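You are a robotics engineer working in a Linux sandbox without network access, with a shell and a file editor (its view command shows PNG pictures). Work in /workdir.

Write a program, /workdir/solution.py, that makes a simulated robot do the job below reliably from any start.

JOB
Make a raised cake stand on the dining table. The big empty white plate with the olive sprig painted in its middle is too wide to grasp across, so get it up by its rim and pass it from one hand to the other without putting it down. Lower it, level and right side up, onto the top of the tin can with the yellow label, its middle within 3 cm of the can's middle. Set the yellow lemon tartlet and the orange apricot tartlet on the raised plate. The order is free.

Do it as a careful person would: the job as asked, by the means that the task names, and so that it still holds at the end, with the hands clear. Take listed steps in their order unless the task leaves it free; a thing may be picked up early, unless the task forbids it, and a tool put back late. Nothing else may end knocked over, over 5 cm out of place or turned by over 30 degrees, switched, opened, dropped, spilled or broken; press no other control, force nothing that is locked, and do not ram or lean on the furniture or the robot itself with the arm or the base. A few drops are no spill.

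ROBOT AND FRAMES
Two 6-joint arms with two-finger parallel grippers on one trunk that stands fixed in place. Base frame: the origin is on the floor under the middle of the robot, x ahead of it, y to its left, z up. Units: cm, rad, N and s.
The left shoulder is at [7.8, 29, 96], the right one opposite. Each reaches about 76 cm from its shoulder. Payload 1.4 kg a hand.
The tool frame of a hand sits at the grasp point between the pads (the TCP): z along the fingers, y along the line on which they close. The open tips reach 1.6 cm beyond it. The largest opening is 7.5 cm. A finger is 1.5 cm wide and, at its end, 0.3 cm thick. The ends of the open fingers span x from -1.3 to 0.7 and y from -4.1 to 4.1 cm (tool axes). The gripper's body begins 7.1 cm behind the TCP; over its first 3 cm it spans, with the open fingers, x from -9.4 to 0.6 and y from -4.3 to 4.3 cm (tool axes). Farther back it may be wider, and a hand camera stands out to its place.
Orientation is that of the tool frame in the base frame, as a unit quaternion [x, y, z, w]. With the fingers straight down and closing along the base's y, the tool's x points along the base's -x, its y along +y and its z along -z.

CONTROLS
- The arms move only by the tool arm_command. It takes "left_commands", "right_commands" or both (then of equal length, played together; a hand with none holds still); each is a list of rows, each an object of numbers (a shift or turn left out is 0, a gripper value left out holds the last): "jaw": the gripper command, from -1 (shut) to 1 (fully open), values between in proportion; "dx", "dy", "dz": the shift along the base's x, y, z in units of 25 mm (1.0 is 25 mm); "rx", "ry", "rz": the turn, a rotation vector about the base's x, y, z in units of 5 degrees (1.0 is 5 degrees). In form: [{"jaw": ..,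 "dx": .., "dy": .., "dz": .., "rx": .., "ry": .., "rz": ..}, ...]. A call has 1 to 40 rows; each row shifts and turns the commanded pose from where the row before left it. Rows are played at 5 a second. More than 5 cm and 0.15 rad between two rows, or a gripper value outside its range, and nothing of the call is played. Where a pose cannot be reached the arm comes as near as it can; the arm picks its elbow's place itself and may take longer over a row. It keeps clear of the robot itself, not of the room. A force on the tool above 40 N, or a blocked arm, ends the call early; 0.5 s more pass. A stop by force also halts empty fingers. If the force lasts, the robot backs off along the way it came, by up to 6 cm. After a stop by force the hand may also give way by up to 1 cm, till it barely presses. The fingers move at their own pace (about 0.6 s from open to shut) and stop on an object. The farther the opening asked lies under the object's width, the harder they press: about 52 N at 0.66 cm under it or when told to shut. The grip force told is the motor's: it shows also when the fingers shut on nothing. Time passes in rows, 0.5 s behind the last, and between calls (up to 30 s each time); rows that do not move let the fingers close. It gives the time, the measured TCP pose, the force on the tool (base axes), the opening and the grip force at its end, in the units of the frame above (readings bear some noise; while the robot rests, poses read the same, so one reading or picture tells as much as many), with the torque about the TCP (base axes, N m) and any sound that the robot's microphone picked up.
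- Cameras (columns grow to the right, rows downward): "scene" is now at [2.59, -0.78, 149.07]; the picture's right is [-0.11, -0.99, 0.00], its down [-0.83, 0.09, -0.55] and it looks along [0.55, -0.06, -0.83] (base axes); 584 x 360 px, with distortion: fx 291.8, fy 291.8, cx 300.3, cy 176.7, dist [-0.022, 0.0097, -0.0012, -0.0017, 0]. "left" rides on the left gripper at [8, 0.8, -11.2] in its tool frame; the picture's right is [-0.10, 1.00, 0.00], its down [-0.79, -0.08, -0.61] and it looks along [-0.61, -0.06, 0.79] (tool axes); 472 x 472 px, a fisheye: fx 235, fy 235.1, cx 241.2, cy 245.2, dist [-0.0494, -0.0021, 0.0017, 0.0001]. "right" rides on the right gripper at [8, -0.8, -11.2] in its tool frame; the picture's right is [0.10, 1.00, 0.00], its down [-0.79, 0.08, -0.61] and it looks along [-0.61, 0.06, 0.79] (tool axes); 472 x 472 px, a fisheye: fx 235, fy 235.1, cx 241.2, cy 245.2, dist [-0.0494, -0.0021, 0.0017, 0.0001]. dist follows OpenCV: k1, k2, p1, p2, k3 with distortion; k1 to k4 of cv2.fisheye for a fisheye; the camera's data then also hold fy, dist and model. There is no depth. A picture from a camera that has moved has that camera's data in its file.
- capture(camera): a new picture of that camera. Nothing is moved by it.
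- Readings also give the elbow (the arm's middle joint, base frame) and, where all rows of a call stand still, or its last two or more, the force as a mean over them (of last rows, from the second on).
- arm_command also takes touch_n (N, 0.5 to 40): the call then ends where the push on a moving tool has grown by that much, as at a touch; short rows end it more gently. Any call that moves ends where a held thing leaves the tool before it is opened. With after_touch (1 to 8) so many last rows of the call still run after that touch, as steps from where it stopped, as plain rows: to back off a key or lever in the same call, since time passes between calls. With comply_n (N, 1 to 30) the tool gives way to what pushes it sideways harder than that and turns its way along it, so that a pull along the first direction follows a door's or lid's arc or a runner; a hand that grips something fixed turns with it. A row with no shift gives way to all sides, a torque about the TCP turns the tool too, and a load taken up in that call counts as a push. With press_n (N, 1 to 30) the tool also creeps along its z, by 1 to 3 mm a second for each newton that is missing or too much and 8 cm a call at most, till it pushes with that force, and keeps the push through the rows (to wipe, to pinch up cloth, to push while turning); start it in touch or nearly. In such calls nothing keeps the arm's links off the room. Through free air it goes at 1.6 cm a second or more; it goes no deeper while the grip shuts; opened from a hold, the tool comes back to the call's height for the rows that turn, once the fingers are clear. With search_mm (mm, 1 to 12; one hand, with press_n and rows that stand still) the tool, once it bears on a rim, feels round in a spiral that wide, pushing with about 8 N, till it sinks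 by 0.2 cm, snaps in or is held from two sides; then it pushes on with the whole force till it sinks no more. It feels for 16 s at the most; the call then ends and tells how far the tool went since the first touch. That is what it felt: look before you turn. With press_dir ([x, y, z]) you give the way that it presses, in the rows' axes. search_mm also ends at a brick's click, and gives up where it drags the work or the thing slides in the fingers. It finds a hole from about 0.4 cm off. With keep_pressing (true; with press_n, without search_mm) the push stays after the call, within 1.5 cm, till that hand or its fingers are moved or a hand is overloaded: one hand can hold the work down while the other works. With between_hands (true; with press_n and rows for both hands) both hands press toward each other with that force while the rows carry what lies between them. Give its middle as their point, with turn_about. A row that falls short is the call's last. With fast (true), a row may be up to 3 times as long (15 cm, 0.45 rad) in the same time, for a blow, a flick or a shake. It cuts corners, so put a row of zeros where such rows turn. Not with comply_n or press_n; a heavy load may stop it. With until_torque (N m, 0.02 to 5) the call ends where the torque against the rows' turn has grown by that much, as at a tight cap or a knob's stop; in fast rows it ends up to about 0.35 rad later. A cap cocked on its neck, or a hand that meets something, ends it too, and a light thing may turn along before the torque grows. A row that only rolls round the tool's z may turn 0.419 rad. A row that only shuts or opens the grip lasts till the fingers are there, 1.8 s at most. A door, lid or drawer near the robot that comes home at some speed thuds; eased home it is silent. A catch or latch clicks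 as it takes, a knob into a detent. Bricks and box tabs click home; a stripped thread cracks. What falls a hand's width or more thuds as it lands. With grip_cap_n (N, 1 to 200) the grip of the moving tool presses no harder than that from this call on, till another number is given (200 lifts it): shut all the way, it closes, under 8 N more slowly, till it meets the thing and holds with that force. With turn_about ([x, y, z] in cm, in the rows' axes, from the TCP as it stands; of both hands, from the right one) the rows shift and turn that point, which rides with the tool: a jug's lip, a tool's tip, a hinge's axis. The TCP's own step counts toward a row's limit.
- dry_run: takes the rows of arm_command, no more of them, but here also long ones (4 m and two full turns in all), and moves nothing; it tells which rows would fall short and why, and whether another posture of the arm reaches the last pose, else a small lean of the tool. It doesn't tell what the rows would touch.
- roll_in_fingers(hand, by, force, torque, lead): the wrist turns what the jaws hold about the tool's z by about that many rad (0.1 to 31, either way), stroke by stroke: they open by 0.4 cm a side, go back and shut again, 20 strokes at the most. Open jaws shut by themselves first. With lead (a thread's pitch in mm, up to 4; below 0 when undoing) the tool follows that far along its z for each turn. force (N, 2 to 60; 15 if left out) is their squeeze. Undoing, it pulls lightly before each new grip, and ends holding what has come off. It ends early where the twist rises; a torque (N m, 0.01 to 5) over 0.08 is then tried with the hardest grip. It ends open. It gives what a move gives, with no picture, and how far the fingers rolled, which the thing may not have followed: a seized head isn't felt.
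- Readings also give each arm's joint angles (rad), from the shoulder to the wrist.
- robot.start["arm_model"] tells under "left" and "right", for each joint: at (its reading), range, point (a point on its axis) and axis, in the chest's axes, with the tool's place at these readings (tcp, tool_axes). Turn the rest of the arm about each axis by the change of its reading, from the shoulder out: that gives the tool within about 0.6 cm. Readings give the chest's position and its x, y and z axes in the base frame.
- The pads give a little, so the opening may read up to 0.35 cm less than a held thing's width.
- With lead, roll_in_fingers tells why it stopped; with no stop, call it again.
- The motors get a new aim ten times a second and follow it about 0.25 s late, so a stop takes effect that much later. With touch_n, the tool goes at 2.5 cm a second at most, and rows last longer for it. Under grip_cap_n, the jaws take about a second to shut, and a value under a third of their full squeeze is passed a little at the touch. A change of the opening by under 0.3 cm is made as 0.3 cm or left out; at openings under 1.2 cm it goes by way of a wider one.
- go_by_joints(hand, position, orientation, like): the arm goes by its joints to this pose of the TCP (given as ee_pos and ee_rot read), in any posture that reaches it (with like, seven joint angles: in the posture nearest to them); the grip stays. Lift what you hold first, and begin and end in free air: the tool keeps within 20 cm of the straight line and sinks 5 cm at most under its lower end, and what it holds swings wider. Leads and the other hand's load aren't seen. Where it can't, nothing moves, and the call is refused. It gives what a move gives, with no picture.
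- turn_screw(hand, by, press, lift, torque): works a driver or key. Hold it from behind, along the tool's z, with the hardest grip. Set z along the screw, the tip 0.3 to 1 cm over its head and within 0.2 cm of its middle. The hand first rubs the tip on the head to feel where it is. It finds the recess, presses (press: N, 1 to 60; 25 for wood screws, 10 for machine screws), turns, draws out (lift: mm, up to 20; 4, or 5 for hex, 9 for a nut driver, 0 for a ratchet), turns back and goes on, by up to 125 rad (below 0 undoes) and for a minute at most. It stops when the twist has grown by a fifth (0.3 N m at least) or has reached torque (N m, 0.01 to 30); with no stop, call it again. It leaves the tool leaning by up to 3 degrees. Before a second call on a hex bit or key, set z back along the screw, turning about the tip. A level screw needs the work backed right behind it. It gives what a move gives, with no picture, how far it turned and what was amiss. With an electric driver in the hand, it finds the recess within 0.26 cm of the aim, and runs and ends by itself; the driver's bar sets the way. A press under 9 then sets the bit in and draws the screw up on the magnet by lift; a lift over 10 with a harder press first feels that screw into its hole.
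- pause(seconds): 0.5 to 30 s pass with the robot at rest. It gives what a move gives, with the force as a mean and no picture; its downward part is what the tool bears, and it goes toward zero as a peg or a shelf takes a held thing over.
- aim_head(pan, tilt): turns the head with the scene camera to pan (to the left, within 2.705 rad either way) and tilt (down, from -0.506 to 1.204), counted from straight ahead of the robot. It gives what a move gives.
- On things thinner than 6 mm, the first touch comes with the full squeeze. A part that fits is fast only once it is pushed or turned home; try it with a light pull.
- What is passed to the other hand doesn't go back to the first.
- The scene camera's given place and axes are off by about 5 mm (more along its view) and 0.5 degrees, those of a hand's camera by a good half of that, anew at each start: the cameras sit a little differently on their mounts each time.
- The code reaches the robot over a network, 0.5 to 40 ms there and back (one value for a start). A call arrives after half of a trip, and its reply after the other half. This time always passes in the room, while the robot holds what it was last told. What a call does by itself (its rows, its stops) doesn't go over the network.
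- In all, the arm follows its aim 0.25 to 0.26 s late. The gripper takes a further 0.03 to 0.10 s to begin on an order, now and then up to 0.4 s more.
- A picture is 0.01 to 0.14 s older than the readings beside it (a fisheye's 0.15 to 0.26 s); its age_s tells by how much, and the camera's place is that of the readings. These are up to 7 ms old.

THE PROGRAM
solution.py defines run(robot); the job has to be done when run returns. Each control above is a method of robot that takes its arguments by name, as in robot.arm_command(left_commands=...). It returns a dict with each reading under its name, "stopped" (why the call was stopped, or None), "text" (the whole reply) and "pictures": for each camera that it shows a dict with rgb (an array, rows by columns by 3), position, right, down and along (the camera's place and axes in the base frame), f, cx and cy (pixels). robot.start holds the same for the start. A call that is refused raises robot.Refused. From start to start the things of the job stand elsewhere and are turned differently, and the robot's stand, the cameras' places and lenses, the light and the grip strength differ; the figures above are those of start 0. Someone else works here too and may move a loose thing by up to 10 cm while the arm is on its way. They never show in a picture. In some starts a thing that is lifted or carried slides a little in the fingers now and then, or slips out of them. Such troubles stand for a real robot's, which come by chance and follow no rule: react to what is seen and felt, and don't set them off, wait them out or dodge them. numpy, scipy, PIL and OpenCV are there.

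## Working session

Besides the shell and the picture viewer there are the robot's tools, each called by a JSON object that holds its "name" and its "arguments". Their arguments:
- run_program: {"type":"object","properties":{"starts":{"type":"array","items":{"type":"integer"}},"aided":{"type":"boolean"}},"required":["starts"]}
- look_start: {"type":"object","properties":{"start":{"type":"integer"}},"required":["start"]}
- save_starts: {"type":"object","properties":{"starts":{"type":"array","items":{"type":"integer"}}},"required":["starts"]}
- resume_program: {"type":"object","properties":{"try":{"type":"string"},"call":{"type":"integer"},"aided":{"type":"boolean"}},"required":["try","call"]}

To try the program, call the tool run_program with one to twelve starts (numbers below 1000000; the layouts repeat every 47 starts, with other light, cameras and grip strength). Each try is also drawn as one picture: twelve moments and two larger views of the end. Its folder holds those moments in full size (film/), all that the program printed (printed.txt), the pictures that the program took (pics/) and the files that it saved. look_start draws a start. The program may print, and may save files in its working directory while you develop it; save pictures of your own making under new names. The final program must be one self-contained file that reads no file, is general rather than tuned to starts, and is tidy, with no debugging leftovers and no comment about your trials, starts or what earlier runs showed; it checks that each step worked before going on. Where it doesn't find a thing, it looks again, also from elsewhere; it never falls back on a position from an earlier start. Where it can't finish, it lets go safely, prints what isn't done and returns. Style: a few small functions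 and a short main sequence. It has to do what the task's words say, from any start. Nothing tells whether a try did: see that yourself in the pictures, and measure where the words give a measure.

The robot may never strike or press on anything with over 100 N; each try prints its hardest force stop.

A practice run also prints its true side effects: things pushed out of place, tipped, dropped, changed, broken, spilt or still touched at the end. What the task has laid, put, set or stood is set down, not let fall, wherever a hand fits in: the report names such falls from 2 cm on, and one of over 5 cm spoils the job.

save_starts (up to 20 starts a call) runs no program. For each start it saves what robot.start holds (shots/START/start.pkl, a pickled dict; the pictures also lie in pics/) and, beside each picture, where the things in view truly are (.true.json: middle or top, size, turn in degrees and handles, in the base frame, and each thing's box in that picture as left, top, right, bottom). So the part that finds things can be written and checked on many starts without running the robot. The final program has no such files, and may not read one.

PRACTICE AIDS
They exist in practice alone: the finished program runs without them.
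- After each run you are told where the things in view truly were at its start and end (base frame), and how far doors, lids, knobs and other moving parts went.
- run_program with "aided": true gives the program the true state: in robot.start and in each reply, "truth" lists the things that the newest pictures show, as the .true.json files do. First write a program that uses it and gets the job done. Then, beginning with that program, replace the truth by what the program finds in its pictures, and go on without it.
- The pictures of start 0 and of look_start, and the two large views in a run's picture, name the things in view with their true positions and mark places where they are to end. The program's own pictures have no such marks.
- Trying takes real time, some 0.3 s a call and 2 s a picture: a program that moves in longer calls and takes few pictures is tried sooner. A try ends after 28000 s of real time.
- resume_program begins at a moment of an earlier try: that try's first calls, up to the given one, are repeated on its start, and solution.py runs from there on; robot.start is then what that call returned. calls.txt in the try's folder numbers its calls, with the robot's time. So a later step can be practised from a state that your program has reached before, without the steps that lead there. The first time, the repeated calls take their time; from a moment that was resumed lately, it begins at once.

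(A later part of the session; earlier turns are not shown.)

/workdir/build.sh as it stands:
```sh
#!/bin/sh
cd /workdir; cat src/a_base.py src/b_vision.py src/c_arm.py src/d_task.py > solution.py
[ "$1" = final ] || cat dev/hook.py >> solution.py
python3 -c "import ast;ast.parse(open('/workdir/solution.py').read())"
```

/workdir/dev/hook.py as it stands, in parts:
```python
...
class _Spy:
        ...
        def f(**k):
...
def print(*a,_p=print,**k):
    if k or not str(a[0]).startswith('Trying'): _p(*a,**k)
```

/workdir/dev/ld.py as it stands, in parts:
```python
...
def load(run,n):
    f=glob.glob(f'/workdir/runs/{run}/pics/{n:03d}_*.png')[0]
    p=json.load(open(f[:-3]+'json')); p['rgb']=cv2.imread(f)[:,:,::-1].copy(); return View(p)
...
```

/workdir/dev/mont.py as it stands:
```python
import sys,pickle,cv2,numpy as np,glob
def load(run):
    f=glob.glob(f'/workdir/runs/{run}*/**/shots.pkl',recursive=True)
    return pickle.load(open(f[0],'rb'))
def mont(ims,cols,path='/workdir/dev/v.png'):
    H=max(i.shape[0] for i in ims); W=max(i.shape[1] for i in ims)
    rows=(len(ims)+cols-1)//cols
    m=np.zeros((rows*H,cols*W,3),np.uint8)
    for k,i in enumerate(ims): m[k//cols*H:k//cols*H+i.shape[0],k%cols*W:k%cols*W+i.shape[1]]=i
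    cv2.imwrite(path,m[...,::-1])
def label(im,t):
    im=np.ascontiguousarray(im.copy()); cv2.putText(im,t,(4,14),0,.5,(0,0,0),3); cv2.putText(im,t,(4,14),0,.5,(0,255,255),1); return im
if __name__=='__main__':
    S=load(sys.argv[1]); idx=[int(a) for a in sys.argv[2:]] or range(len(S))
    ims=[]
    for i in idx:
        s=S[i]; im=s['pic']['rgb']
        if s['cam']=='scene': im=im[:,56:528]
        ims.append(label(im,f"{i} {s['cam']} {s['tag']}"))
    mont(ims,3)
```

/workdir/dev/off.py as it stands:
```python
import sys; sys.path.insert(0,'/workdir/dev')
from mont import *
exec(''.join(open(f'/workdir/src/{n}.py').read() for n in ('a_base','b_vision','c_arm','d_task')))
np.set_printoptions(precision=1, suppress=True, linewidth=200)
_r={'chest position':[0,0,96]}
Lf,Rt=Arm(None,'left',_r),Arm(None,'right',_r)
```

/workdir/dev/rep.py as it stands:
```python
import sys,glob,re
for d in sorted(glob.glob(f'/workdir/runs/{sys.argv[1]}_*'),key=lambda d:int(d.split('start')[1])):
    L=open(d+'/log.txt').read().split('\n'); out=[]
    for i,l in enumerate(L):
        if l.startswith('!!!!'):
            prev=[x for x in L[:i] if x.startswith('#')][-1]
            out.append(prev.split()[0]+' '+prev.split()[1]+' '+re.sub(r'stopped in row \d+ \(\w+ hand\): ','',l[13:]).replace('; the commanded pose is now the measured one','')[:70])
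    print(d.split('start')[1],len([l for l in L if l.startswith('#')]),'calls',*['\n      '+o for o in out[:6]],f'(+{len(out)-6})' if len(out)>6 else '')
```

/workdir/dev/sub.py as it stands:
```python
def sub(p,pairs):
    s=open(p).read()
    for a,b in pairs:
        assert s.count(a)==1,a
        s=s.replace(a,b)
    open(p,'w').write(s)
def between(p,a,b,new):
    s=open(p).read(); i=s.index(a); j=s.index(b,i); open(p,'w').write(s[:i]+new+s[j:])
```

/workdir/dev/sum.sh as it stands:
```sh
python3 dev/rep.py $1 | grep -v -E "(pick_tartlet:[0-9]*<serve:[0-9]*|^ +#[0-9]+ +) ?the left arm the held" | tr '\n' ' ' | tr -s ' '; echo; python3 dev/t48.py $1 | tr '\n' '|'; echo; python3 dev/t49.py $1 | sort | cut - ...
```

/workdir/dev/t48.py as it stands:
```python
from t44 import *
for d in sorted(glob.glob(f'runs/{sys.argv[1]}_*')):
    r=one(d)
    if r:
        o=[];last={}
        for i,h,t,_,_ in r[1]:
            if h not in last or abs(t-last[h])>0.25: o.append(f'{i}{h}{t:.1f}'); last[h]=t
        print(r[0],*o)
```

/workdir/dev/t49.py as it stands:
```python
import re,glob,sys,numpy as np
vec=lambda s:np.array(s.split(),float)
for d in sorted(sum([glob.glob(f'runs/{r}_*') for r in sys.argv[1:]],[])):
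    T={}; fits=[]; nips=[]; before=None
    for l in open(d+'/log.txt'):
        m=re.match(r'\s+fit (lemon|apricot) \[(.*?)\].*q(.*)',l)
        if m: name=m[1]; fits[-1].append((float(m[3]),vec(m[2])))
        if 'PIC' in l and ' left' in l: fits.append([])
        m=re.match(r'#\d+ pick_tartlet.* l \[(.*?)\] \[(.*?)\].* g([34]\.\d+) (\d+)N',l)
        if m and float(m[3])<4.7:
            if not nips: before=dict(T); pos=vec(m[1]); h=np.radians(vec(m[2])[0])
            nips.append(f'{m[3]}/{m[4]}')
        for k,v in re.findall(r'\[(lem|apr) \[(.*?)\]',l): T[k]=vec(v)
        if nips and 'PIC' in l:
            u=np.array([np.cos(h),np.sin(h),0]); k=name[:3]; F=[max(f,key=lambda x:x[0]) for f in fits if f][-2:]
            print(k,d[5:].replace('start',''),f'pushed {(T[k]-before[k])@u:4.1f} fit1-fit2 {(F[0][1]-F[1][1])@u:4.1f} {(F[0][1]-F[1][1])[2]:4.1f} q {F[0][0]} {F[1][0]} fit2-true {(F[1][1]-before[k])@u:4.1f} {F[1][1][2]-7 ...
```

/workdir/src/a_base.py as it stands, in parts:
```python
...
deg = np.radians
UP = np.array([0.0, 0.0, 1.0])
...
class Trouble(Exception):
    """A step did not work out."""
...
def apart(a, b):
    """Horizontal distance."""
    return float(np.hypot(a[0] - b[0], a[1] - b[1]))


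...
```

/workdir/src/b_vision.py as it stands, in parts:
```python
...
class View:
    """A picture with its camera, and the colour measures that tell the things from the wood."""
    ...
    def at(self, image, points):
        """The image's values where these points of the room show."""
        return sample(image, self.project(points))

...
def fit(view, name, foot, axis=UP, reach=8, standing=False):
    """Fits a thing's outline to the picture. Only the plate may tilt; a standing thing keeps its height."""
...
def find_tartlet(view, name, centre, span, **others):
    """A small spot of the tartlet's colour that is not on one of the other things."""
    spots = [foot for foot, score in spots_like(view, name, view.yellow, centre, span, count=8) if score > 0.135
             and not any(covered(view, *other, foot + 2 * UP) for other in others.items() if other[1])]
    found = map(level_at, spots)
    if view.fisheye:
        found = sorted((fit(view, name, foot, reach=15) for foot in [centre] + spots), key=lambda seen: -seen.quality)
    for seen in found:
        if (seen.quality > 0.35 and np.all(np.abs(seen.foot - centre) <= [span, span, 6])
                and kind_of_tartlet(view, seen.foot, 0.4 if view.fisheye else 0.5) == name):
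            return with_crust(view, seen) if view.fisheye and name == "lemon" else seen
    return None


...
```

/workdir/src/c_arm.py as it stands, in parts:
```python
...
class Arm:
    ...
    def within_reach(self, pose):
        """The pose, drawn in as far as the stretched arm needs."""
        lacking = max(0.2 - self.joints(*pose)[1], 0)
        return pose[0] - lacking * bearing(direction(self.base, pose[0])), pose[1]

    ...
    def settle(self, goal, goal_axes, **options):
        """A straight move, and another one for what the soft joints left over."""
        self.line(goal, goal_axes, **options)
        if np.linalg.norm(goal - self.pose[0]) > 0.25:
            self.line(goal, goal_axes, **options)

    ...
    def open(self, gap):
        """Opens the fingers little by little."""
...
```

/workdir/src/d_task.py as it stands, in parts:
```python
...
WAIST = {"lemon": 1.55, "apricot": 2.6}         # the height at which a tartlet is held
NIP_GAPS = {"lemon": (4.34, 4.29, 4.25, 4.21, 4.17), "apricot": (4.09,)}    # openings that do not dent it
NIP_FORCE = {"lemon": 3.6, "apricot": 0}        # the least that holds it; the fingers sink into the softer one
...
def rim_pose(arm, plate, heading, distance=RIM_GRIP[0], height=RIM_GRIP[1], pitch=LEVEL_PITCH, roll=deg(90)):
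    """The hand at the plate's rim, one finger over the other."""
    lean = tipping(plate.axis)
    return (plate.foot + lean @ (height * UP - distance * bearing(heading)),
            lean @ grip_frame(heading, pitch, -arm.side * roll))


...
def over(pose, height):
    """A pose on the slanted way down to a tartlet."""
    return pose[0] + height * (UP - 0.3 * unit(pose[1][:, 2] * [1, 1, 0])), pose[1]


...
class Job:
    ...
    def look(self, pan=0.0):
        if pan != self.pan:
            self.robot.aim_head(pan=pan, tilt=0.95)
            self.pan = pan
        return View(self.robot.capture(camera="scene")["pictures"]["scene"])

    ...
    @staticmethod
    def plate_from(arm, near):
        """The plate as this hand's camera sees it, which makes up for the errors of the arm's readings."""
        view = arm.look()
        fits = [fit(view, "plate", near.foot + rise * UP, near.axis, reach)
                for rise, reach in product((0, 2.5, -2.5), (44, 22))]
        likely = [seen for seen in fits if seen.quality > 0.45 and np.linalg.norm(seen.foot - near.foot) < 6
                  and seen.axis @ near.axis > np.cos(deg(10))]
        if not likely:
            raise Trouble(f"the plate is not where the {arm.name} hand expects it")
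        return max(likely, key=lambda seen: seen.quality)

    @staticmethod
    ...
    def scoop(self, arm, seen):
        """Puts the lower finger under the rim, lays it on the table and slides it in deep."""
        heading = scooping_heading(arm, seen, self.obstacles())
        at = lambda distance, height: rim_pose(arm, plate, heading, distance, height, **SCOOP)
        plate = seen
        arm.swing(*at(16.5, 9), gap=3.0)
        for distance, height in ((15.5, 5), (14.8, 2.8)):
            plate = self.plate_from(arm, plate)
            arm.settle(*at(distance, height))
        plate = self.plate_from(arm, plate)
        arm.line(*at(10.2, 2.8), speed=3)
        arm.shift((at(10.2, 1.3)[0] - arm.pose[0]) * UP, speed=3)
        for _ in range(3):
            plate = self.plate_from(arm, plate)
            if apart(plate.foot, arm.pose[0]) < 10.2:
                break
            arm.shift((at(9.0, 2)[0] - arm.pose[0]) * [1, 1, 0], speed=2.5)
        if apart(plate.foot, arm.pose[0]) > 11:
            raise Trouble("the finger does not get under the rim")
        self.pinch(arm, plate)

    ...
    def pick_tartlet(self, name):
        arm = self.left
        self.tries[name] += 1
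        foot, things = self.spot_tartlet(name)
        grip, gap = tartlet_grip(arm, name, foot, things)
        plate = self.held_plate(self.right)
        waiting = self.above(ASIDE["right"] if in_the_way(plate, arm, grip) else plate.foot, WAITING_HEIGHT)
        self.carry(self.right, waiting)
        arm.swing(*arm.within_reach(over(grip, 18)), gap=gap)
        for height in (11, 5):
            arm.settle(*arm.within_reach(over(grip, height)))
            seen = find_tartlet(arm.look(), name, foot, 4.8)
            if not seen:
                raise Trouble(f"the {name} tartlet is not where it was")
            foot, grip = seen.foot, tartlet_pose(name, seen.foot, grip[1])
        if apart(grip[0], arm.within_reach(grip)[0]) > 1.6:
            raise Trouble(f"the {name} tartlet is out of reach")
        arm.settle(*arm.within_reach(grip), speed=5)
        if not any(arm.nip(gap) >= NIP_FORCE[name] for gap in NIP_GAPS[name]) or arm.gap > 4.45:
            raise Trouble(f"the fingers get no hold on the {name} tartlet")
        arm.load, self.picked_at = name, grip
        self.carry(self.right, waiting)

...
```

```bash
cd /workdir/dev && cat > t64.py <<'E'
from off import *
D=pickle.load(open('/tmp/pset.pkl','rb'))
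for o in D:
    if o['run']=='057_start2016' and 'scoop' in o['tag'] or (o['run'],o['i']) in (('023_start6',31),('053_start66',44),('046_start111',57),('030_start80',34),('030_start80',35),('023_start19',31)):
        v=View(o['pic']); foot,ax=o['near']
        F=[fit(v,'plate',foot,ax,r) for r in (3,5,7,10,22)]
        print(o['run'],o['i'],o['tag'][:22],' '.join(f'{f[2]:.2f}/{np.linalg.norm(f[0]-foot):.1f}/{np.degrees(np.arccos(min(f[1]@ax,1))):.0f}' for f in F))
E
python3 t64.py; python3 show.py 057_start2016:3 2>&1 | tail -1; cat show.py
```

```text
023_start19 31 #85 place_tartlet:769< 0.12/1.6/21 0.40/2.4/3 0.41/2.4/3 0.13/5.5/17 0.40/2.4/3
023_start6 31 #88 take_rim:636<hand_ 0.57/0.2/0 0.57/0.2/0 0.57/0.2/0 0.57/0.2/0 0.42/0.7/3
030_start80 34 #98 take_rim:658<hand_ 0.61/1.4/1 0.75/3.5/3 0.75/3.5/3 0.61/1.3/1 0.76/3.5/3
030_start80 35 #101 take_rim:660<hand 0.68/3.3/4 0.69/3.3/4 0.69/3.3/4 0.68/3.3/4 0.68/3.3/4
046_start111 57 #150 take_rim:682<lift 0.61/0.3/0 0.61/0.3/0 0.61/0.3/0 0.61/0.3/0 0.44/1.8/3
053_start66 44 #116 scoop:692<lift_pl 0.54/0.6/1 0.54/0.6/0 0.55/0.6/0 0.53/0.5/1 0.56/0.5/1
057_start2016 1 #8 scoop:698<lift_plat 0.89/1.2/1 0.89/1.2/1 0.89/1.2/1 0.89/1.2/1 0.89/1.2/1
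057_start2016 2 #11 scoop:698<lift_pla 0.85/0.0/0 0.85/0.0/0 0.85/0.0/0 0.85/0.0/0 0.85/0.0/0
057_start2016 3 #13 scoop:700<lift_pla 0.53/1.6/1 0.53/1.7/1 0.53/1.7/1 0.51/3.8/3 0.57/4.2/5
057_start2016 4 #16 scoop:704<lift_pla 0.52/0.7/3 0.52/0.7/3 0.53/1.0/3 0.53/1.5/3 0.51/1.5/3
057_start2016 5 #18 scoop:704<lift_pla 0.54/0.5/1 0.52/0.6/1 0.52/0.6/1 0.53/0.6/1 0.50/1.6/4
057_start2016 8 #30 scoop:698<lift_pla 0.89/1.2/1 0.89/1.2/1 0.89/1.2/1 0.89/1.2/1 0.89/1.2/1
057_start2016 9 #32 scoop:698<lift_pla 0.56/0.3/0 0.56/0.3/0 0.56/0.3/0 0.56/0.3/0 0.46/3.9/8
057_start2016 10 #35 scoop:700<lift_pla 0.82/0.1/0 0.82/0.1/0 0.82/0.1/0 0.82/0.1/0 0.82/0.1/0
057_start2016 11 #38 scoop:704<lift_pla 0.72/0.6/1 0.72/0.5/1 0.72/0.5/1 0.74/0.6/1 0.74/0.5/1
057_start2016 14 #50 scoop:698<lift_pla 0.88/1.2/1 0.88/1.2/1 0.88/1.2/1 0.88/1.2/1 0.88/1.2/1
057_start2016 15 #53 scoop:698<lift_pla 0.68/0.1/0 0.68/0.1/0 0.68/0.1/0 0.68/0.1/0 0.68/0.1/0
057_start2016 16 #56 scoop:700<lift_pla 0.93/0.1/0 0.93/0.1/0 0.93/0.2/0 0.93/0.1/0 0.93/0.1/0
057_start2016 17 #59 scoop:704<lift_pla 0.61/0.6/0 0.62/0.7/0 0.62/0.7/0 0.62/0.7/0 0.53/4.7/3
057_start2016 20 #71 scoop:698<lift_pla 0.86/1.4/1 0.86/1.4/1 0.86/1.4/1 0.86/1.4/1 0.86/1.4/1
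057_start2016 21 #73 scoop:698<lift_pla 0.75/0.3/0 0.75/0.3/0 0.75/0.3/0 0.75/0.3/0 0.75/0.3/0
057_start2016 22 #75 scoop:700<lift_pla 0.86/0.4/0 0.85/0.4/0 0.86/0.4/0 0.88/0.3/0 0.88/0.3/0
057_start2016 23 #78 scoop:704<lift_pla 0.62/0.9/1 0.60/0.9/1 0.61/0.9/1 0.62/0.9/1 0.62/0.9/1
057_start2016 24 #80 scoop:704<lift_pla 0.76/0.4/0 0.75/0.5/0 0.69/0.7/0 0.68/0.7/0 0.72/0.8/0
from off import *
# usage: show.py RUN:idx ... [-l]  draws the logged fits (refitted with current code if -r)
ims=[]
for a in sys.argv[1:]:
    if a[0]=='-': continue
    run,idx=a.split(':'); S=pickle.load(open(glob.glob(f'/workdir/runs/{run}*/shots.pkl')[0],'rb'))
    for i in map(int,idx.split(',')):
        s=S[i]; v=View(s['pic']); im=s['pic']['rgb'].copy(); t=''
        for name,seen,args,k in s.get('fits',[])[-1:]:
            e=fit(v,name,*args,**k) if '-r' in sys.argv else Seen(*seen)
            if '-l' in sys.argv: im=np.repeat((np.clip(v.likeness(name,e.foot),0,1)*255).astype(np.uint8)[...,None],3,2).copy()
            for p in v.project(outline(v,name,e.foot,e.axis,60)@tipping(e.axis).T+e.foot): cv2.circle(im,tuple(map(int,np.round(p))),1,(255,0,0),-1)
            t=f'q{e.quality:.2f}'
        if s['cam']=='scene': im=im[:,56:528]
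        ims.append(label(im,f"{run} {i} {t}"))
mont(ims,3)
```

```bash
cd /workdir && PYTHONPATH=dev python3 - <<'E'
from sub import *
sub('src/d_task.py',[
('"apricot": (4.09,)}','"apricot": (4.23,)}'),
('''    def plate_from(arm, near):
        """The plate as this hand's camera sees it, which makes up for the errors of the arm's readings."""
        view = arm.look()
        fits = [fit(view, "plate", near.foot + rise * UP, near.axis, reach)
                for rise, reach in product((0, 2.5, -2.5), (44, 22))]
        likely = [seen for seen in fits if seen.quality > 0.45 and np.linalg.norm(seen.foot - near.foot) < 6
                  and seen.axis @ near.axis > np.cos(deg(10))]
        if not likely:
            raise Trouble(f"the plate is not where the {arm.name} hand expects it")
        return max(likely, key=lambda seen: seen.quality)
''','''    def plate_from(arm, near, again=False):
        """The plate as this hand's camera sees it, which makes up for the errors of the arm's readings.

        When it looks again and little of the outline shows, what it saw before stands.
        """
        view, (off, lean) = arm.look(), (4, deg(5)) if again else (6, deg(10))
        starts = [(0, 7), (0, 22)] if again else [(0, 7), *product((0, 2.5, -2.5), (44, 22))]
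        fits = [fit(view, "plate", near.foot + rise * UP, near.axis, reach) for rise, reach in starts]
        likely = [seen for seen in fits if seen.quality > 0.45 and np.linalg.norm(seen.foot - near.foot) < off
                  and seen.axis @ near.axis > np.cos(lean)]
        if not likely:
            raise Trouble(f"the plate is not where the {arm.name} hand expects it")
        best = max(likely, key=lambda seen: seen.quality)
        return near if again and best.quality < 0.6 else best
'''),
('''            plate = self.plate_from(arm, plate)
            arm.settle(*at(distance, height))
        plate = self.plate_from(arm, plate)
''','''            plate = self.plate_from(arm, plate, again=plate is not seen)
            arm.settle(*at(distance, height))
        plate = self.plate_from(arm, plate, again=True)
'''),
('''            plate = self.plate_from(arm, plate)
            if apart(''','''            plate = self.plate_from(arm, plate, again=True)
            if apart('''),
('''            plate = self.plate_from(arm, plate)
            arm.settle(*rim_pose(arm, plate, heading, distance, height))
        grip = rim_pose(arm, self.plate_from(arm, plate), heading)
''','''            plate = self.plate_from(arm, plate, again=plate is not seen)
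            arm.settle(*rim_pose(arm, plate, heading, distance, height))
        grip = rim_pose(arm, self.plate_from(arm, plate, again=True), heading)
'''),
('''        for height in (11, 5):
            arm.settle(*arm.within_reach(over(grip, height)))
            seen = find_tartlet(arm.look(), name, foot, 4.8)
            if not seen:
''','''        for height, leeway in ((11, 6), (5, 3)):
            arm.settle(*arm.within_reach(over(grip, height)))
            seen = find_tartlet(arm.look(), name, foot, 4.8)
            if not seen or np.linalg.norm(seen.foot - foot) > leeway:
'''),
])
sub('src/b_vision.py',[
('''        if (seen.quality > 0.35 and np.all(np.abs(seen.foot - centre) <= [span, span, 6])
''','''        if (seen.quality > 0.35 and np.all(np.abs(seen.foot - centre) <= [span + 6, span + 6, 5])
'''),
])
E
./build.sh; cd dev; python3 show.py 023_start19:31 057_start2016:9,10
```

```text
(no output)
```

View /workdir/dev/v.png

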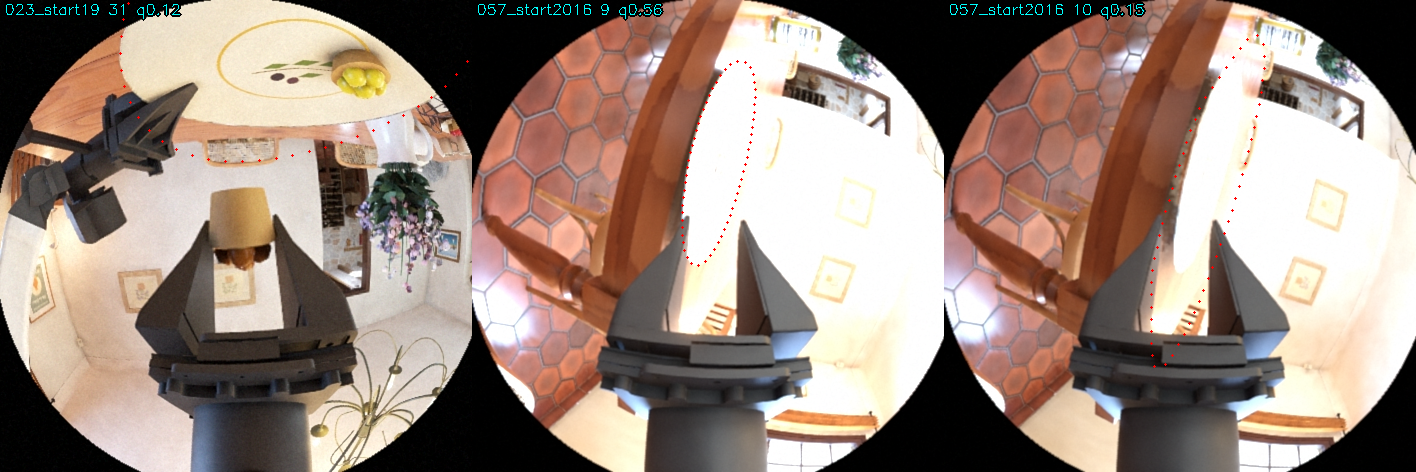

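```bash
cd /workdir && cat dev/x9.py dev/x.sh; grep -n "pick_tartlet" runs/057_start2016/log.txt | sed -n '1,60p' | cut -c1-170 | tail -22
```

```text
import time
def pixgap(rgb):
    L=rgb[288:300].astype(float).max(2).mean(0); th=(np.percentile(L[150:330],5)+L[235:250].mean())/2
    l=r=242
    while L[l]>th and l>100: l-=1
    while L[r]>th and r<400: r+=1
    return (r-(th-L[r])/(L[r-1]-L[r]))-(l+(th-L[l])/(L[l+1]-L[l]))
PLAN=[(a+p,a) for a in (4.35,4.3,4.25,4.2,4.15) for p in (0.4,0.4,0.8)]
def run(robot):
    job=Job(robot); arm=job.left; home=job.right.pose; R=robot._r
    px=lambda: pixgap(R.capture(camera='left')['pictures']['left']['rgb'])
    print(list(R.capture(camera='left')))
    def go(aim,row={},tail=[{}],**k):
        r=R.arm_command(left_commands=[{"jaw": aim/3.75-1,**row}]+tail,**k); job.readings.update(r)
        s=f"{r['left_finger_gap']}/{r['left_grip_force']}"+('S' if r['stopped'] else '')
        return s
    cal=[]
    for g in (6.5,4.8): go(g); cal.append((px(),arm.gap))
    k=np.polyfit(*np.array(cal).T,1)
    for n,(pre,aim) in enumerate(PLAN):
        go(5.8,{'dz':-0.12}); job.right.settle(*home); b=go(pre); a=go(aim,{'dz':0.12},[]); t=job.readings['clock']; S=[]
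        for i in range(16):
            S.append(np.polyval(k,px())); time.sleep(0.04)
        r=R.pause(seconds=0.5)
        print(aim,b,a,' '.join(f'{s:.2f}' for s in S),'|',r['left_finger_gap'],r['left_grip_force'],r['stopped'] or '')
#!/bin/sh
# experiment: src code + given run()
cd /workdir; cat src/a_base.py src/b_vision.py src/c_arm.py src/d_task.py "$1" dev/hook.py > solution.py
242:#108 carry:679<pick_tartlet:859 t185 r [ 40.4 -41.7  99.6] [15 11 90] F[-2  3 -6] g0.31 59N 
243:#109 carry:680<pick_tartlet:859 PIC37 scene [din [ 51.3 -39.8  97.6] 0]
290:#133 pick_tartlet:843<serve:890 PIC47 scene
292:#134 carry:671<pick_tartlet:845 PIC48 scene
294:#135 carry:679<pick_tartlet:845 t223 r [ 46.3 -14.9  98.5] [58 11 92] F[-5  1 -8] g0.31 60N 
295:#136 carry:680<pick_tartlet:845 PIC49 scene [din [53.2 -6.4 96.2] 2] [lem [54.8 -2.4 97. ] 2]
297:#137 carry:679<pick_tartlet:845 t225 r [ 46.3 -14.8 100. ] [57 10 89] F[ 6  0 -7] g0.31 60N 
298:#138 carry:680<pick_tartlet:845 PIC50 scene [din [53.3 -6.4 97.8] 1] [lem [54.9 -2.4 98.7] 1]
300:#139 pick_tartlet:846<serve:890 t230 l [52.1 25.3 99.1] [-6 44  0] F[1 0 2] g7.5 0N 
301:#140 pick_tartlet:848<serve:890 t232 l [54.2 25.1 91.8] [-6 44  0] F[-3  1  1] g7.5 0N 
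302:#141 pick_tartlet:849<serve:890 PIC51 left
305:#142 pick_tartlet:848<serve:890 t234 l [57.2 23.8 85.9] [-6 44  0] F[-5  1  2] g7.5 0N 
306:#143 pick_tartlet:848<serve:890 t235 l [57.4 23.6 86.1] [-5 44  1] F[-4  2  1] g7.5 0N 
307:#144 pick_tartlet:849<serve:890 PIC52 left
310:#145 pick_tartlet:855<serve:890 t237 l [58.3 23.4 81.5] [-6 44  0] F[-4  1  2] g7.5 0N 
311:#146 pick_tartlet:855<serve:890 t238 l [58.5 23.4 81.2] [-6 44  0] F[0 1 1] g7.5 0N 
312:#147 pick_tartlet:856<serve:890 t241 l [58.5 23.4 81.3] [-5 43  0] F[-1  0  0] g4.22 2N stopped in row 8 (left hand): the held thing left the tool; the commanded pose
314:#149 carry:671<pick_tartlet:859 PIC53 scene [din [53.2 -7.1 93.6] 7] [lem [55.2 -3.2 94.1] 7] [apr [58.2 23.9 76.5] 0]
316:#150 carry:679<pick_tartlet:859 t244 r [ 46.4 -14.9  98.6] [55 12 90] F[ 4 -1 -7] g0.31 60N 
317:#151 carry:680<pick_tartlet:859 PIC54 scene [din [53.7 -6.9 96. ] 2] [lem [55.4 -2.9 96.8] 2] [apr [58.3 23.9 76.5] 0]
319:#152 carry:679<pick_tartlet:859 t245 r [ 45.7 -14.7  99.2] [58 11 91] F[ 1 -1 -7] g0.31 60N 
320:#153 carry:680<pick_tartlet:859 PIC55 scene [din [52.7 -6.3 96.9] 1] [lem [54.3 -2.3 97.8] 1]
```

{"name": "run_program", "arguments": {"starts": [2013,2016,2022,2025,2026,2027,2028,2029,2030,2031,2032,2033], "aided": true}}

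```text
start 2013: the program ran to its end; ended at 222 s after 148 calls; force stops 0; side effects: none; picture: runs/059_start2013/film.png
truly, at the start (base frame, cm): dinner plate middle [62.3, -25.6, 77.4], turned 91.0 degrees; can of fruit middle [58.5, 5.9, 82.2], turned 176.0 degrees; lemon tartlet middle [51.4, 19.7, 78.1], turned -94.0 degrees; apricot tartlet middle [64.4, 18.5, 78.8], turned -166.0 degrees
truly, at the end (base frame, cm): dinner plate middle [58.2, 6.0, 88.9], turned 116.0 degrees; can of fruit middle [58.5, 5.9, 82.2], turned 176.0 degrees; lemon tartlet middle [58.8, 9.5, 90.5], turned -107.0 degrees; apricot tartlet middle [54.8, 2.3, 91.2], turned 174.0 degrees
Done.

start 2016: the program ran to its end; ended at 276 s after 191 calls; force stops 0; side effects: none; picture: runs/059_start2016/film.png
truly, at the start (base frame, cm): dinner plate middle [54.1, -41.0, 77.4], turned -24.0 degrees; can of fruit middle [68.5, 0.4, 82.2], turned 88.0 degrees; lemon tartlet middle [52.3, 11.0, 78.1], turned 115.0 degrees; apricot tartlet middle [58.2, 24.0, 78.8], turned 71.0 degrees
truly, at the end (base frame, cm): dinner plate middle [68.4, 0.3, 88.9], turned 13.0 degrees; can of fruit middle [68.5, 0.4, 82.2], turned 88.0 degrees; lemon tartlet middle [69.2, 4.4, 90.5], turned 46.0 degrees; apricot tartlet middle [64.2, -1.1, 91.2], turned 43.0 degrees
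Done.

start 2022: the program ran to its end; ended at 229 s after 156 calls; force stops 0; side effects: none; picture: runs/059_start2022/film.png
truly, at the start (base frame, cm): dinner plate middle [53.4, -36.4, 77.4], turned -7.0 degrees; can of fruit middle [74.0, 1.9, 82.2], turned 41.0 degrees; lemon tartlet middle [53.4, -3.2, 78.1], turned 130.0 degrees; apricot tartlet middle [59.8, 18.6, 78.8], turned 121.0 degrees
truly, at the end (base frame, cm): dinner plate middle [73.9, 2.2, 88.9], turned 38.0 degrees; can of fruit middle [74.0, 1.9, 82.2], turned 41.0 degrees; lemon tartlet middle [73.5, 6.7, 90.5], turned 148.0 degrees; apricot tartlet middle [69.7, 0.1, 91.2], turned 117.0 degrees
Done.

start 2025: the program ran to its end; ended at 275 s after 186 calls; force stops 0; side effects: none; picture: runs/059_start2025/film.png
truly, at the start (base frame, cm): dinner plate middle [45.5, -30.9, 77.4], turned 106.0 degrees; can of fruit middle [66.9, 8.1, 82.2], turned 65.0 degrees; lemon tartlet middle [45.8, 20.9, 78.1], turned -80.0 degrees; apricot tartlet middle [56.6, 15.4, 78.8], turned -53.0 degrees
truly, at the end (base frame, cm): dinner plate middle [66.4, 8.0, 88.9], turned 136.0 degrees; can of fruit middle [66.9, 8.1, 82.2], turned 65.0 degrees; lemon tartlet middle [65.9, 12.6, 90.5], turned -82.0 degrees; apricot tartlet middle [62.9, 6.3, 91.2], turned -58.0 degrees
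Done.

start 2026: the program ran to its end; ended at 310 s after 198 calls; force stops 0; side effects: lemon tartlet tipped; lemon tartlet on the floor; lemon tartlet was dropped, not set down; picture: runs/059_start2026/film.png
truly, at the start (base frame, cm): dinner plate middle [54.3, -29.2, 77.4], turned 113.0 degrees; can of fruit middle [56.7, 6.5, 82.2], turned -158.0 degrees; lemon tartlet middle [48.4, 24.1, 78.1], turned -100.0 degrees; apricot tartlet middle [56.5, 24.8, 78.8], turned 5.0 degrees
truly, at the end (base frame, cm): dinner plate middle [56.6, 6.4, 88.9], turned 140.0 degrees; can of fruit middle [56.7, 6.5, 82.2], turned -158.0 degrees; apricot tartlet middle [56.5, 11.0, 91.2], turned -8.0 degrees
Not done: the lemon tartlet is not on the raised plate

start 2027: the program ran to its end; ended at 239 s after 165 calls; force stops 0; side effects: none; picture: runs/059_start2027/film.png
truly, at the start (base frame, cm): dinner plate middle [62.3, -15.7, 77.4], turned 53.0 degrees; can of fruit middle [71.0, 10.0, 82.2], turned -70.0 degrees; lemon tartlet middle [40.4, 11.2, 78.1], turned 84.0 degrees; apricot tartlet middle [45.0, 26.5, 78.8], turned 27.0 degrees; wire napkin holder middle [34.3, 54.8, 81.1], turned -149.0 degrees
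truly, at the end (base frame, cm): dinner plate middle [70.8, 9.9, 88.9], turned 67.0 degrees; can of fruit middle [71.0, 10.0, 82.2], turned -70.0 degrees; lemon tartlet middle [70.4, 14.2, 90.5], turned 83.0 degrees; apricot tartlet middle [67.8, 6.2, 91.2], turned 4.0 degrees; wire napkin holder middle [34.3, 54.8, 81.1], turned -149.0 degrees; white napkin middle [34.3, 54.8, 77.8], its own corners [[37.0, 65.3, 77.7], [36.4, 65.0, 77.8], [36.8, 64.6, 77.9], [37.0, 64.6, 78.0]], 27% lying open; flower bunch middle [55.6, 51.7, 101.9], turned -145.0 degrees; strawberry tartlet middle [28.6, 72.5, 80.0], turned -135.0 degrees; flower jug middle [53.0, 53.0, 86.6], turned 170.0 degrees; cake plate middle [25.8, 75.3, 77.6], turned -135.0 degrees
Done.

start 2028: the program ran to its end; ended at 221 s after 146 calls; force stops 0; side effects: none; picture: runs/059_start2028/film.png
truly, at the start (base frame, cm): dinner plate middle [54.1, -23.9, 77.4], turned 87.0 degrees; can of fruit middle [74.9, -4.2, 82.2], turned -173.0 degrees; lemon tartlet middle [54.9, 26.6, 78.1], turned 5.0 degrees; apricot tartlet middle [70.8, 17.3, 78.8], turned -45.0 degrees
truly, at the end (base frame, cm): dinner plate middle [74.9, -4.2, 88.9], turned 108.0 degrees; can of fruit middle [74.9, -4.2, 82.2], turned -173.0 degrees; lemon tartlet middle [74.4, 0.8, 90.5], turned -3.0 degrees; apricot tartlet middle [71.5, -6.2, 91.2], turned -51.0 degrees
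Done.

start 2029: the program ran to its end; ended at 225 s after 149 calls; force stops 0; side effects: none; picture: runs/059_start2029/film.png
truly, at the start (base frame, cm): dinner plate middle [53.0, -37.2, 77.4], turned 78.0 degrees; can of fruit middle [59.4, -7.2, 82.2], turned -124.0 degrees; lemon tartlet middle [59.8, 20.3, 78.1], turned 28.0 degrees; apricot tartlet middle [68.3, 17.5, 78.8], turned -19.0 degrees
truly, at the end (base frame, cm): dinner plate middle [59.1, -7.5, 88.9], turned 101.0 degrees; can of fruit middle [59.4, -7.2, 82.2], turned -124.0 degrees; lemon tartlet middle [60.2, -3.0, 90.5], turned 7.0 degrees; apricot tartlet middle [54.5, -7.8, 91.2], turned -42.0 degrees
Done.

start 2030: the program ran to its end; ended at 227 s after 149 calls; force stops 0; side effects: none; picture: runs/059_start2030/film.png
truly, at the start (base frame, cm): dinner plate middle [52.8, -37.1, 77.4], turned 176.0 degrees; can of fruit middle [60.0, -15.5, 82.2], turned 46.0 degrees; lemon tartlet middle [63.6, 1.5, 78.1], turned 36.0 degrees; apricot tartlet middle [62.5, 10.7, 78.8], turned 143.0 degrees
truly, at the end (base frame, cm): dinner plate middle [59.6, -15.5, 88.9], turned -164.0 degrees; can of fruit middle [60.0, -15.5, 82.2], turned 46.0 degrees; lemon tartlet middle [60.4, -11.4, 90.5], turned 0.0 degrees; apricot tartlet middle [54.9, -16.3, 91.2], turned 124.0 degrees
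Done.

start 2031: the program ran to its end; ended at 225 s after 148 calls; force stops 0; side effects: none; picture: runs/059_start2031/film.png
truly, at the start (base frame, cm): dinner plate middle [61.9, -16.9, 77.4], turned -103.0 degrees; can of fruit middle [59.2, 12.3, 82.2], turned -96.0 degrees; lemon tartlet middle [59.5, 26.1, 78.1], turned 89.0 degrees; apricot tartlet middle [71.7, 21.2, 78.8], turned 49.0 degrees
truly, at the end (base frame, cm): dinner plate middle [58.8, 12.4, 88.9], turned -89.0 degrees; can of fruit middle [59.2, 12.3, 82.2], turned -96.0 degrees; lemon tartlet middle [57.8, 16.0, 90.5], turned 91.0 degrees; apricot tartlet middle [57.6, 7.2, 91.2], turned 66.0 degrees
Done.

start 2032: the program ran to its end; ended at 228 s after 150 calls; force stops 0; side effects: none; picture: runs/059_start2032/film.png
truly, at the start (base frame, cm): dinner plate middle [53.5, -24.1, 77.4], turned -85.0 degrees; can of fruit middle [75.7, 4.0, 82.2], turned 128.0 degrees; lemon tartlet middle [53.5, 26.0, 78.1], turned 88.0 degrees; apricot tartlet middle [64.1, 5.4, 78.8], turned 95.0 degrees
truly, at the end (base frame, cm): dinner plate middle [75.7, 4.2, 88.9], turned -52.0 degrees; can of fruit middle [75.7, 4.0, 82.2], turned 128.0 degrees; lemon tartlet middle [74.8, 8.6, 90.5], turned 79.0 degrees; apricot tartlet middle [71.5, 2.0, 91.2], turned 102.0 degrees
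Done.

start 2033: the program ran to its end; ended at 258 s after 172 calls; force stops 0; side effects: none; picture: runs/059_start2033/film.png
truly, at the start (base frame, cm): dinner plate middle [53.7, -33.1, 77.4], turned 164.0 degrees; can of fruit middle [79.5, -12.0, 82.2], turned -172.0 degrees; lemon tartlet middle [49.6, 11.7, 78.1], turned 35.0 degrees; apricot tartlet middle [71.5, 9.8, 78.8], turned 26.0 degrees
truly, at the end (base frame, cm): dinner plate middle [78.3, -11.9, 88.9], turned -118.0 degrees; can of fruit middle [79.5, -12.0, 82.2], turned -172.0 degrees; lemon tartlet middle [75.7, -9.6, 90.5], turned 78.0 degrees; apricot tartlet middle [80.6, -16.5, 91.2], turned 63.0 degrees
Done.
```

```bash
cd /workdir; sh dev/sum.sh 059; grep -v "fit " runs/059_start2026/log.txt | sed -n '28,85p' | cut -c1-220
```

```text
2013 143 calls 2016 184 calls #36 pick_tartlet:853<serve:894 the lemon tartlet is not where it was 2022 150 calls 2025 180 calls #75 carry:684<pick_tartlet:849 the plate is slipping 2026 189 calls #56 place_tartlet:881<serve:895 the left arm the held thing left the tool #77 spot_tartlet:837<pick_tartlet:845 the lemon tartlet is not to be seen #90 spot_tartlet:837<pick_tartlet:845 the lemon tartlet is not to be seen #103 spot_tartlet:837<pick_tartlet:845 the lemon tartlet is not to be seen #116 spot_tartlet:837<pick_tartlet:845 the lemon tartlet is not to be seen 2027 159 calls #53 raise_tartlet:869<place_tartlet:877 the left arm the held thing left the tool 2028 141 calls 2029 144 calls 2030 145 calls 2031 142 calls #48 raise_tartlet:869<place_tartlet:877 the left arm the held thing left the tool 2032 146 calls 2033 168 calls 
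059_start2013 6r8.3 17r8.6 21r8.2 48l8.1|059_start2016 6r8.5 22r8.9 26r8.5 54l8.4|059_start2022 6r8.8 7r9.1 46l8.3 50l8.7|059_start2025 5r9.4 30r10.1 36r9.4 62l8.4 66l8.7 69l9.3|059_start2026 6r8.7 63r9.0 69r9.3 77l8.2|059_start2027 7r7.8 17r8.1 21r7.7 46l8.2|059_start2028 6r8.5 31r8.8 44l8.3 48l8.6|059_start2029 6r8.8 8r9.1 17r9.4 18r9.1 22r8.8 48l8.7|059_start2030 7r8.8 14r9.1 21r8.8 49l8.2|059_start2031 6r8.3 16r8.6 20r8.3 40r8.0 45l8.2|059_start2032 6r8.3 18r8.6 36r8.9 50l8.1 54l8.5|059_start2033 6r8.0 41r7.0 46l8.2 49l8.6 51l8.0 53l8.7 57l8.1 60l8.7 63l8.4 69l8.7 70l8.4 72l8.7|
apr 059_2013 pushed  0.0 fit1-fit2  0.3 -0.1 q 0.74 0.72 fit2-true  0.1  0.3 tcp-fit2 -0.4 3.0 4.22/1
apr 059_2016 pushed  0.0 fit1-fit2  1.0  0.1 q 0.74 0.75 fit2-true  0.6  1.4 tcp-fit2 -0.3 2.9 4.22/1
apr 059_2022 pushed -0.0 fit1-fit2  0.3 -0.4 q 0.68 0.67 fit2-true -0.3 -0.2 tcp-fit2 -0.1 3.1 4.21/0
apr 059_2025 pushed  0.1 fit1-fit2  0.3 -0.4 q 0.68 0.61 fit2-true  0.1  0.0 tcp-fit2 -0.4 2.7 4.08/2
apr 059_2026 pushed -0.0 fit1-fit2  0.2 -0.1 q 0.72 0.79 fit2-true  0.5  0.2 tcp-fit2 -0.1 3.4 4.1/1
apr 059_2027 pushed  0.0 fit1-fit2  0.5 -0.2 q 0.82 0.75 fit2-true  0.1  0.9 tcp-fit2 -0.4 2.9 4.19/1
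apr 059_2028 pushed  0.2 fit1-fit2  0.4 -0.3 q 0.8 0.63 fit2-true  0.1  0.2 tcp-fit2 -0.2 2.9 4.35/1
apr 059_2029 pushed  0.1 fit1-fit2 -0.3  0.2 q 0.64 0.73 fit2-true -0.0 -0.2 tcp-fit2  0.1 3.1 4.22/1
apr 059_2030 pushed  0.1 fit1-fit2  0.2 -0.2 q 0.82 0.82 fit2-true  0.2 -0.4 tcp-fit2 -0.2 3.3 4.1/1
apr 059_2031 pushed  0.2 fit1-fit2 -0.3 -0.1 q 0.96 0.83 fit2-true  0.3 -0.5 tcp-fit2 -0.0 3.0 4.22/1
apr 059_2032 pushed -0.0 fit1-fit2 -0.5  0.2 q 0.82 0.7 fit2-true  0.6 -0.7 tcp-fit2 -0.3 3.0 4.15/2
apr 059_2033 pushed  0.1 fit1-fit2  0.2 -0.3 q 0.77 0.76 fit2-true  0.4  0.1 tcp-fit2 -0.4 3.0 4.22/1
lem 059_2013 pushed  0.0 fit1-fit2  0.3 -0.2 q 0.85 0.88 fit2-true -0.1  0.3 tcp-fit2 -0.2 2.0 4.35/3 4.33/4
lem 059_2016 pushed -0.1 fit1-fit2 50.7 -40.6 q 0.89 0.74 fit2-true -0.7  1.1 tcp-fit2  0.3 1.6 4.34/2 4.31/4 4.28/5
lem 059_2022 pushed -0.1 fit1-fit2 -1.3  0.6 q 0.78 0.7 fit2-true  0.9 -0.4 tcp-fit2 -1.0 2.3 4.36/3 4.32/4 4.32/4
lem 059_2025 pushed  0.1 fit1-fit2  0.1 -0.2 q 0.65 0.64 fit2-true  0.3  0.0 tcp-fit2 -0.2 1.8 4.37/4 4.27/7
lem 059_2026 pushed  0.0 fit1-fit2  0.4 -0.2 q 0.72 0.77 fit2-true -0.1  0.5 tcp-fit2  0.3 1.8 4.4/6
lem 059_2027 pushed -0.1 fit1-fit2  0.3  0.1 q 0.78 0.77 fit2-true  0.1  0.9 tcp-fit2  0.4 2.0 4.36/3 4.3/4
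lem 059_2028 pushed -0.0 fit1-fit2 -0.1  0.0 q 0.9 0.77 fit2-true  0.3  0.0 tcp-fit2 -0.2 2.0 4.35/4 4.34/4
lem 059_2029 pushed  0.1 fit1-fit2 -0.1 -0.3 q 0.83 0.63 fit2-true  0.2 -0.2 tcp-fit2 -0.1 2.4 4.35/2 4.3/3
lem 059_2030 pushed -0.0 fit1-fit2  0.9 -1.1 q 0.81 0.66 fit2-true  0.9 -0.2 tcp-fit2 -0.2 2.0 4.37/3
lem 059_2031 pushed -0.1 fit1-fit2 -0.4 -0.2 q 0.93 0.68 fit2-true  0.7 -0.8 tcp-fit2 -0.5 2.3 4.36/3 4.31/3
lem 059_2032 pushed  0.0 fit1-fit2 -0.3 -0.2 q 0.83 0.66 fit2-true  0.5 -0.6 tcp-fit2  0.2 1.8 4.38/4
lem 059_2033 pushed  0.0 fit1-fit2  0.1 -0.5 q 0.73 0.79 fit2-true  0.6 -0.2 tcp-fit2 -0.3 2.0 4.4/6
#29 carry:675<pick_tartlet:849 PIC12 scene
#30 carry:683<pick_tartlet:849 t41 r [ 45.8 -33.1  97.3] [25 13 94] F[-1  1 -8] g0.39 54N 
#31 carry:684<pick_tartlet:849 PIC13 scene [din [ 53.9 -28.9  96.4] 1]
#32 carry:683<pick_tartlet:849 t42 r [ 46.2 -33.4  98.4] [25 13 93] F[ 0  0 -7] g0.39 54N 
#33 carry:684<pick_tartlet:849 PIC14 scene [din [ 54.3 -29.1  97.7] 0]
#34 pick_tartlet:850<serve:894 t48 l [42.6 24.7 97.1] [-9 45  0] F[2 0 2] g7.5 0N 
#35 pick_tartlet:852<serve:894 t49 l [44.8 24.5 90.8] [-8 43  0] F[-2  2  2] g7.5 0N 
#36 pick_tartlet:852<serve:894 t50 l [44.8 24.5 90.3] [-8 44  0] F[-1  1  1] g7.5 0N 
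#37 pick_tartlet:853<serve:894 PIC15 left
#38 pick_tartlet:852<serve:894 t52 l [46.7 24.4 83.7] [-8 45  0] F[-2  0  2] g7.5 0N 
#39 pick_tartlet:852<serve:894 t54 l [46.9 24.4 83.8] [-8 44  0] F[-1 -2  1] g7.5 0N 
#40 pick_tartlet:853<serve:894 PIC16 left
#41 pick_tartlet:859<serve:894 t56 l [48.2 24.6 78.8] [-8 44  0] F[-3  1  2] g7.5 0N 
#42 pick_tartlet:859<serve:894 t57 l [48.7 24.5 78.9] [-8 44  0] F[-3  0  3] g7.5 0N 
#43 pick_tartlet:860<serve:894 t59 l [48.7 24.4 78.8] [-8 44  0] F[-4  1  2] g4.4 6N 
#45 carry:675<pick_tartlet:863 PIC17 scene [lem [48.5 24.5 76.5] 0]
#46 raise_tartlet:869<place_tartlet:877 t64 l [43.5 25.1 95. ] [-8 45  0] F[ 0  0 -2] g4.37 4N 
#47 raise_tartlet:873<place_tartlet:877 t67 l [ 41.4  13.6 104.9] [-37  43   0] F[-2  2 -2] g4.37 3N 
#48 carry:675<place_tartlet:878 PIC18 scene [lem [ 41.1  13.8 102.5] 2]
#49 carry:683<place_tartlet:878 t70 r [ 46.5 -23.8  95.2] [39 11 93] F[-2 -1 -3] g0.39 54N 
#50 carry:684<place_tartlet:878 PIC19 scene [din [ 53.3 -17.4  94.8] 2]
#51 carry:683<place_tartlet:878 t73 r [ 46.8 -13.7  94.3] [53 11 94] F[-2 -2 -3] g0.35 54N 
#52 carry:684<place_tartlet:878 PIC20 scene [din [51.8 -5.4 93.8] 3]
#53 carry:683<place_tartlet:878 t74 r [ 47.3 -14.1  93.8] [50 13 91] F[ 3  0 -8] g0.35 54N 
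#54 carry:684<place_tartlet:878 PIC21 scene [din [52.8 -6.2 93. ] 0]
#55 place_tartlet:879<serve:895 PIC22 scene
      on plate [] [0.06, 0.03, 0.02]
#56 place_tartlet:881<serve:895 t76 l [ 47.8   4.9 105.2] [-39  43   0] F[1 0 1] g4.3 0N stopped in row 6 (left hand): the held thing left the tool; the commanded pose is now the measured one NOTE heard: thud, thud
!!!! TROUBLE the left arm stopped in row 6 (left hand): the held thing left the tool; the commanded pose is now the measured one
#58 clear_hands:917 PIC23 left [din [52.2 -6.9 88.7] 8] [lem [ 9.6 28.7  0.2] 126]
#59 withdraw:904<clear_hands:918 t80 l [ 47.7   4.9 105.1] [-39  43   0] F[ 1 -2  1] g5.86 0N 
#60 withdraw:909<clear_hands:918 t82 l [ 47.7   4.9 105.1] [-39  43   0] F[1 0 2] g5.86 0N 
#61 withdraw:911<clear_hands:918 t88 l [ 22.1  48.9 102. ] [31 80  2] F[ 0 -1  0] g5.86 0N 
#62 serve:891 PIC24 scene
      on plate [] [0.04, 0.03, 0.03]
#63 tartlets_on_table:820<spot_tartlet:828 PIC25 scene
#64 carry:675<spot_tartlet:830 PIC26 scene
#65 carry:683<spot_tartlet:830 t91 r [ 45.5 -24.   93.5] [34 15 90] F[ 4  1 -7] g0.35 54N 
#66 carry:684<spot_tartlet:830 PIC27 scene [din [ 52.7 -17.8  92.4] 3]
#67 carry:683<spot_tartlet:830 t94 r [ 44.8 -32.6  94.3] [22 13 89] F[ 3 -1 -7] g0.35 54N 
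#68 carry:684<spot_tartlet:830 PIC28 scene [din [ 53.  -28.3  93.5] 2]
#69 carry:683<spot_tartlet:830 t95 r [ 44.8 -32.5  94.5] [23 12 91] F[-2  2 -3] g0.35 54N 
#70 carry:684<spot_tartlet:830 PIC29 scene [din [ 53.  -28.   93.9] 1]
#71 tartlets_on_table:820<spot_tartlet:831 PIC30 scene
#72 spot_tartlet:836<pick_tartlet:845 t100 l [ 49.4  24.2 100.3] [-35  51  -1] F[-4  0 -2] g7.46 0N 
#73 spot_tartlet:837<pick_tartlet:845 PIC31 left
#74 spot_tartlet:836<pick_tartlet:845 t106 l [ 42.7   7.9 100.1] [ 0 50  0] F[2 0 0] g7.46 0N 
#75 spot_tartlet:837<pick_tartlet:845 PIC32 left
#76 spot_tartlet:836<pick_tartlet:845 t110 l [ 44.9  29.8 100.3] [10 50  0] F[ 2 -1  0] g7.46 0N 
#77 spot_tartlet:837<pick_tartlet:845 PIC33 left
!!!! TROUBLE the lemon tartlet is not to be seen
#79 withdraw:909<clear_hands:918 t113 l [ 43.7  29.7 103.9] [10 50  0] F[ 0  0 -2] g7.46 0N 
#80 withdraw:911<clear_hands:918 t118 l [ 21.9  49.  102.5] [31 80  1] F[ 0 -2 -2] g7.46 0N 
#81 serve:891 PIC34 scene
      on plate [] [0.05, 0.03, 0.02]
#82 tartlets_on_table:820<spot_tartlet:828 PIC35 scene
#83 carry:675<spot_tartlet:830 PIC36 scene
#84 tartlets_on_table:820<spot_tartlet:831 PIC37 scene
```

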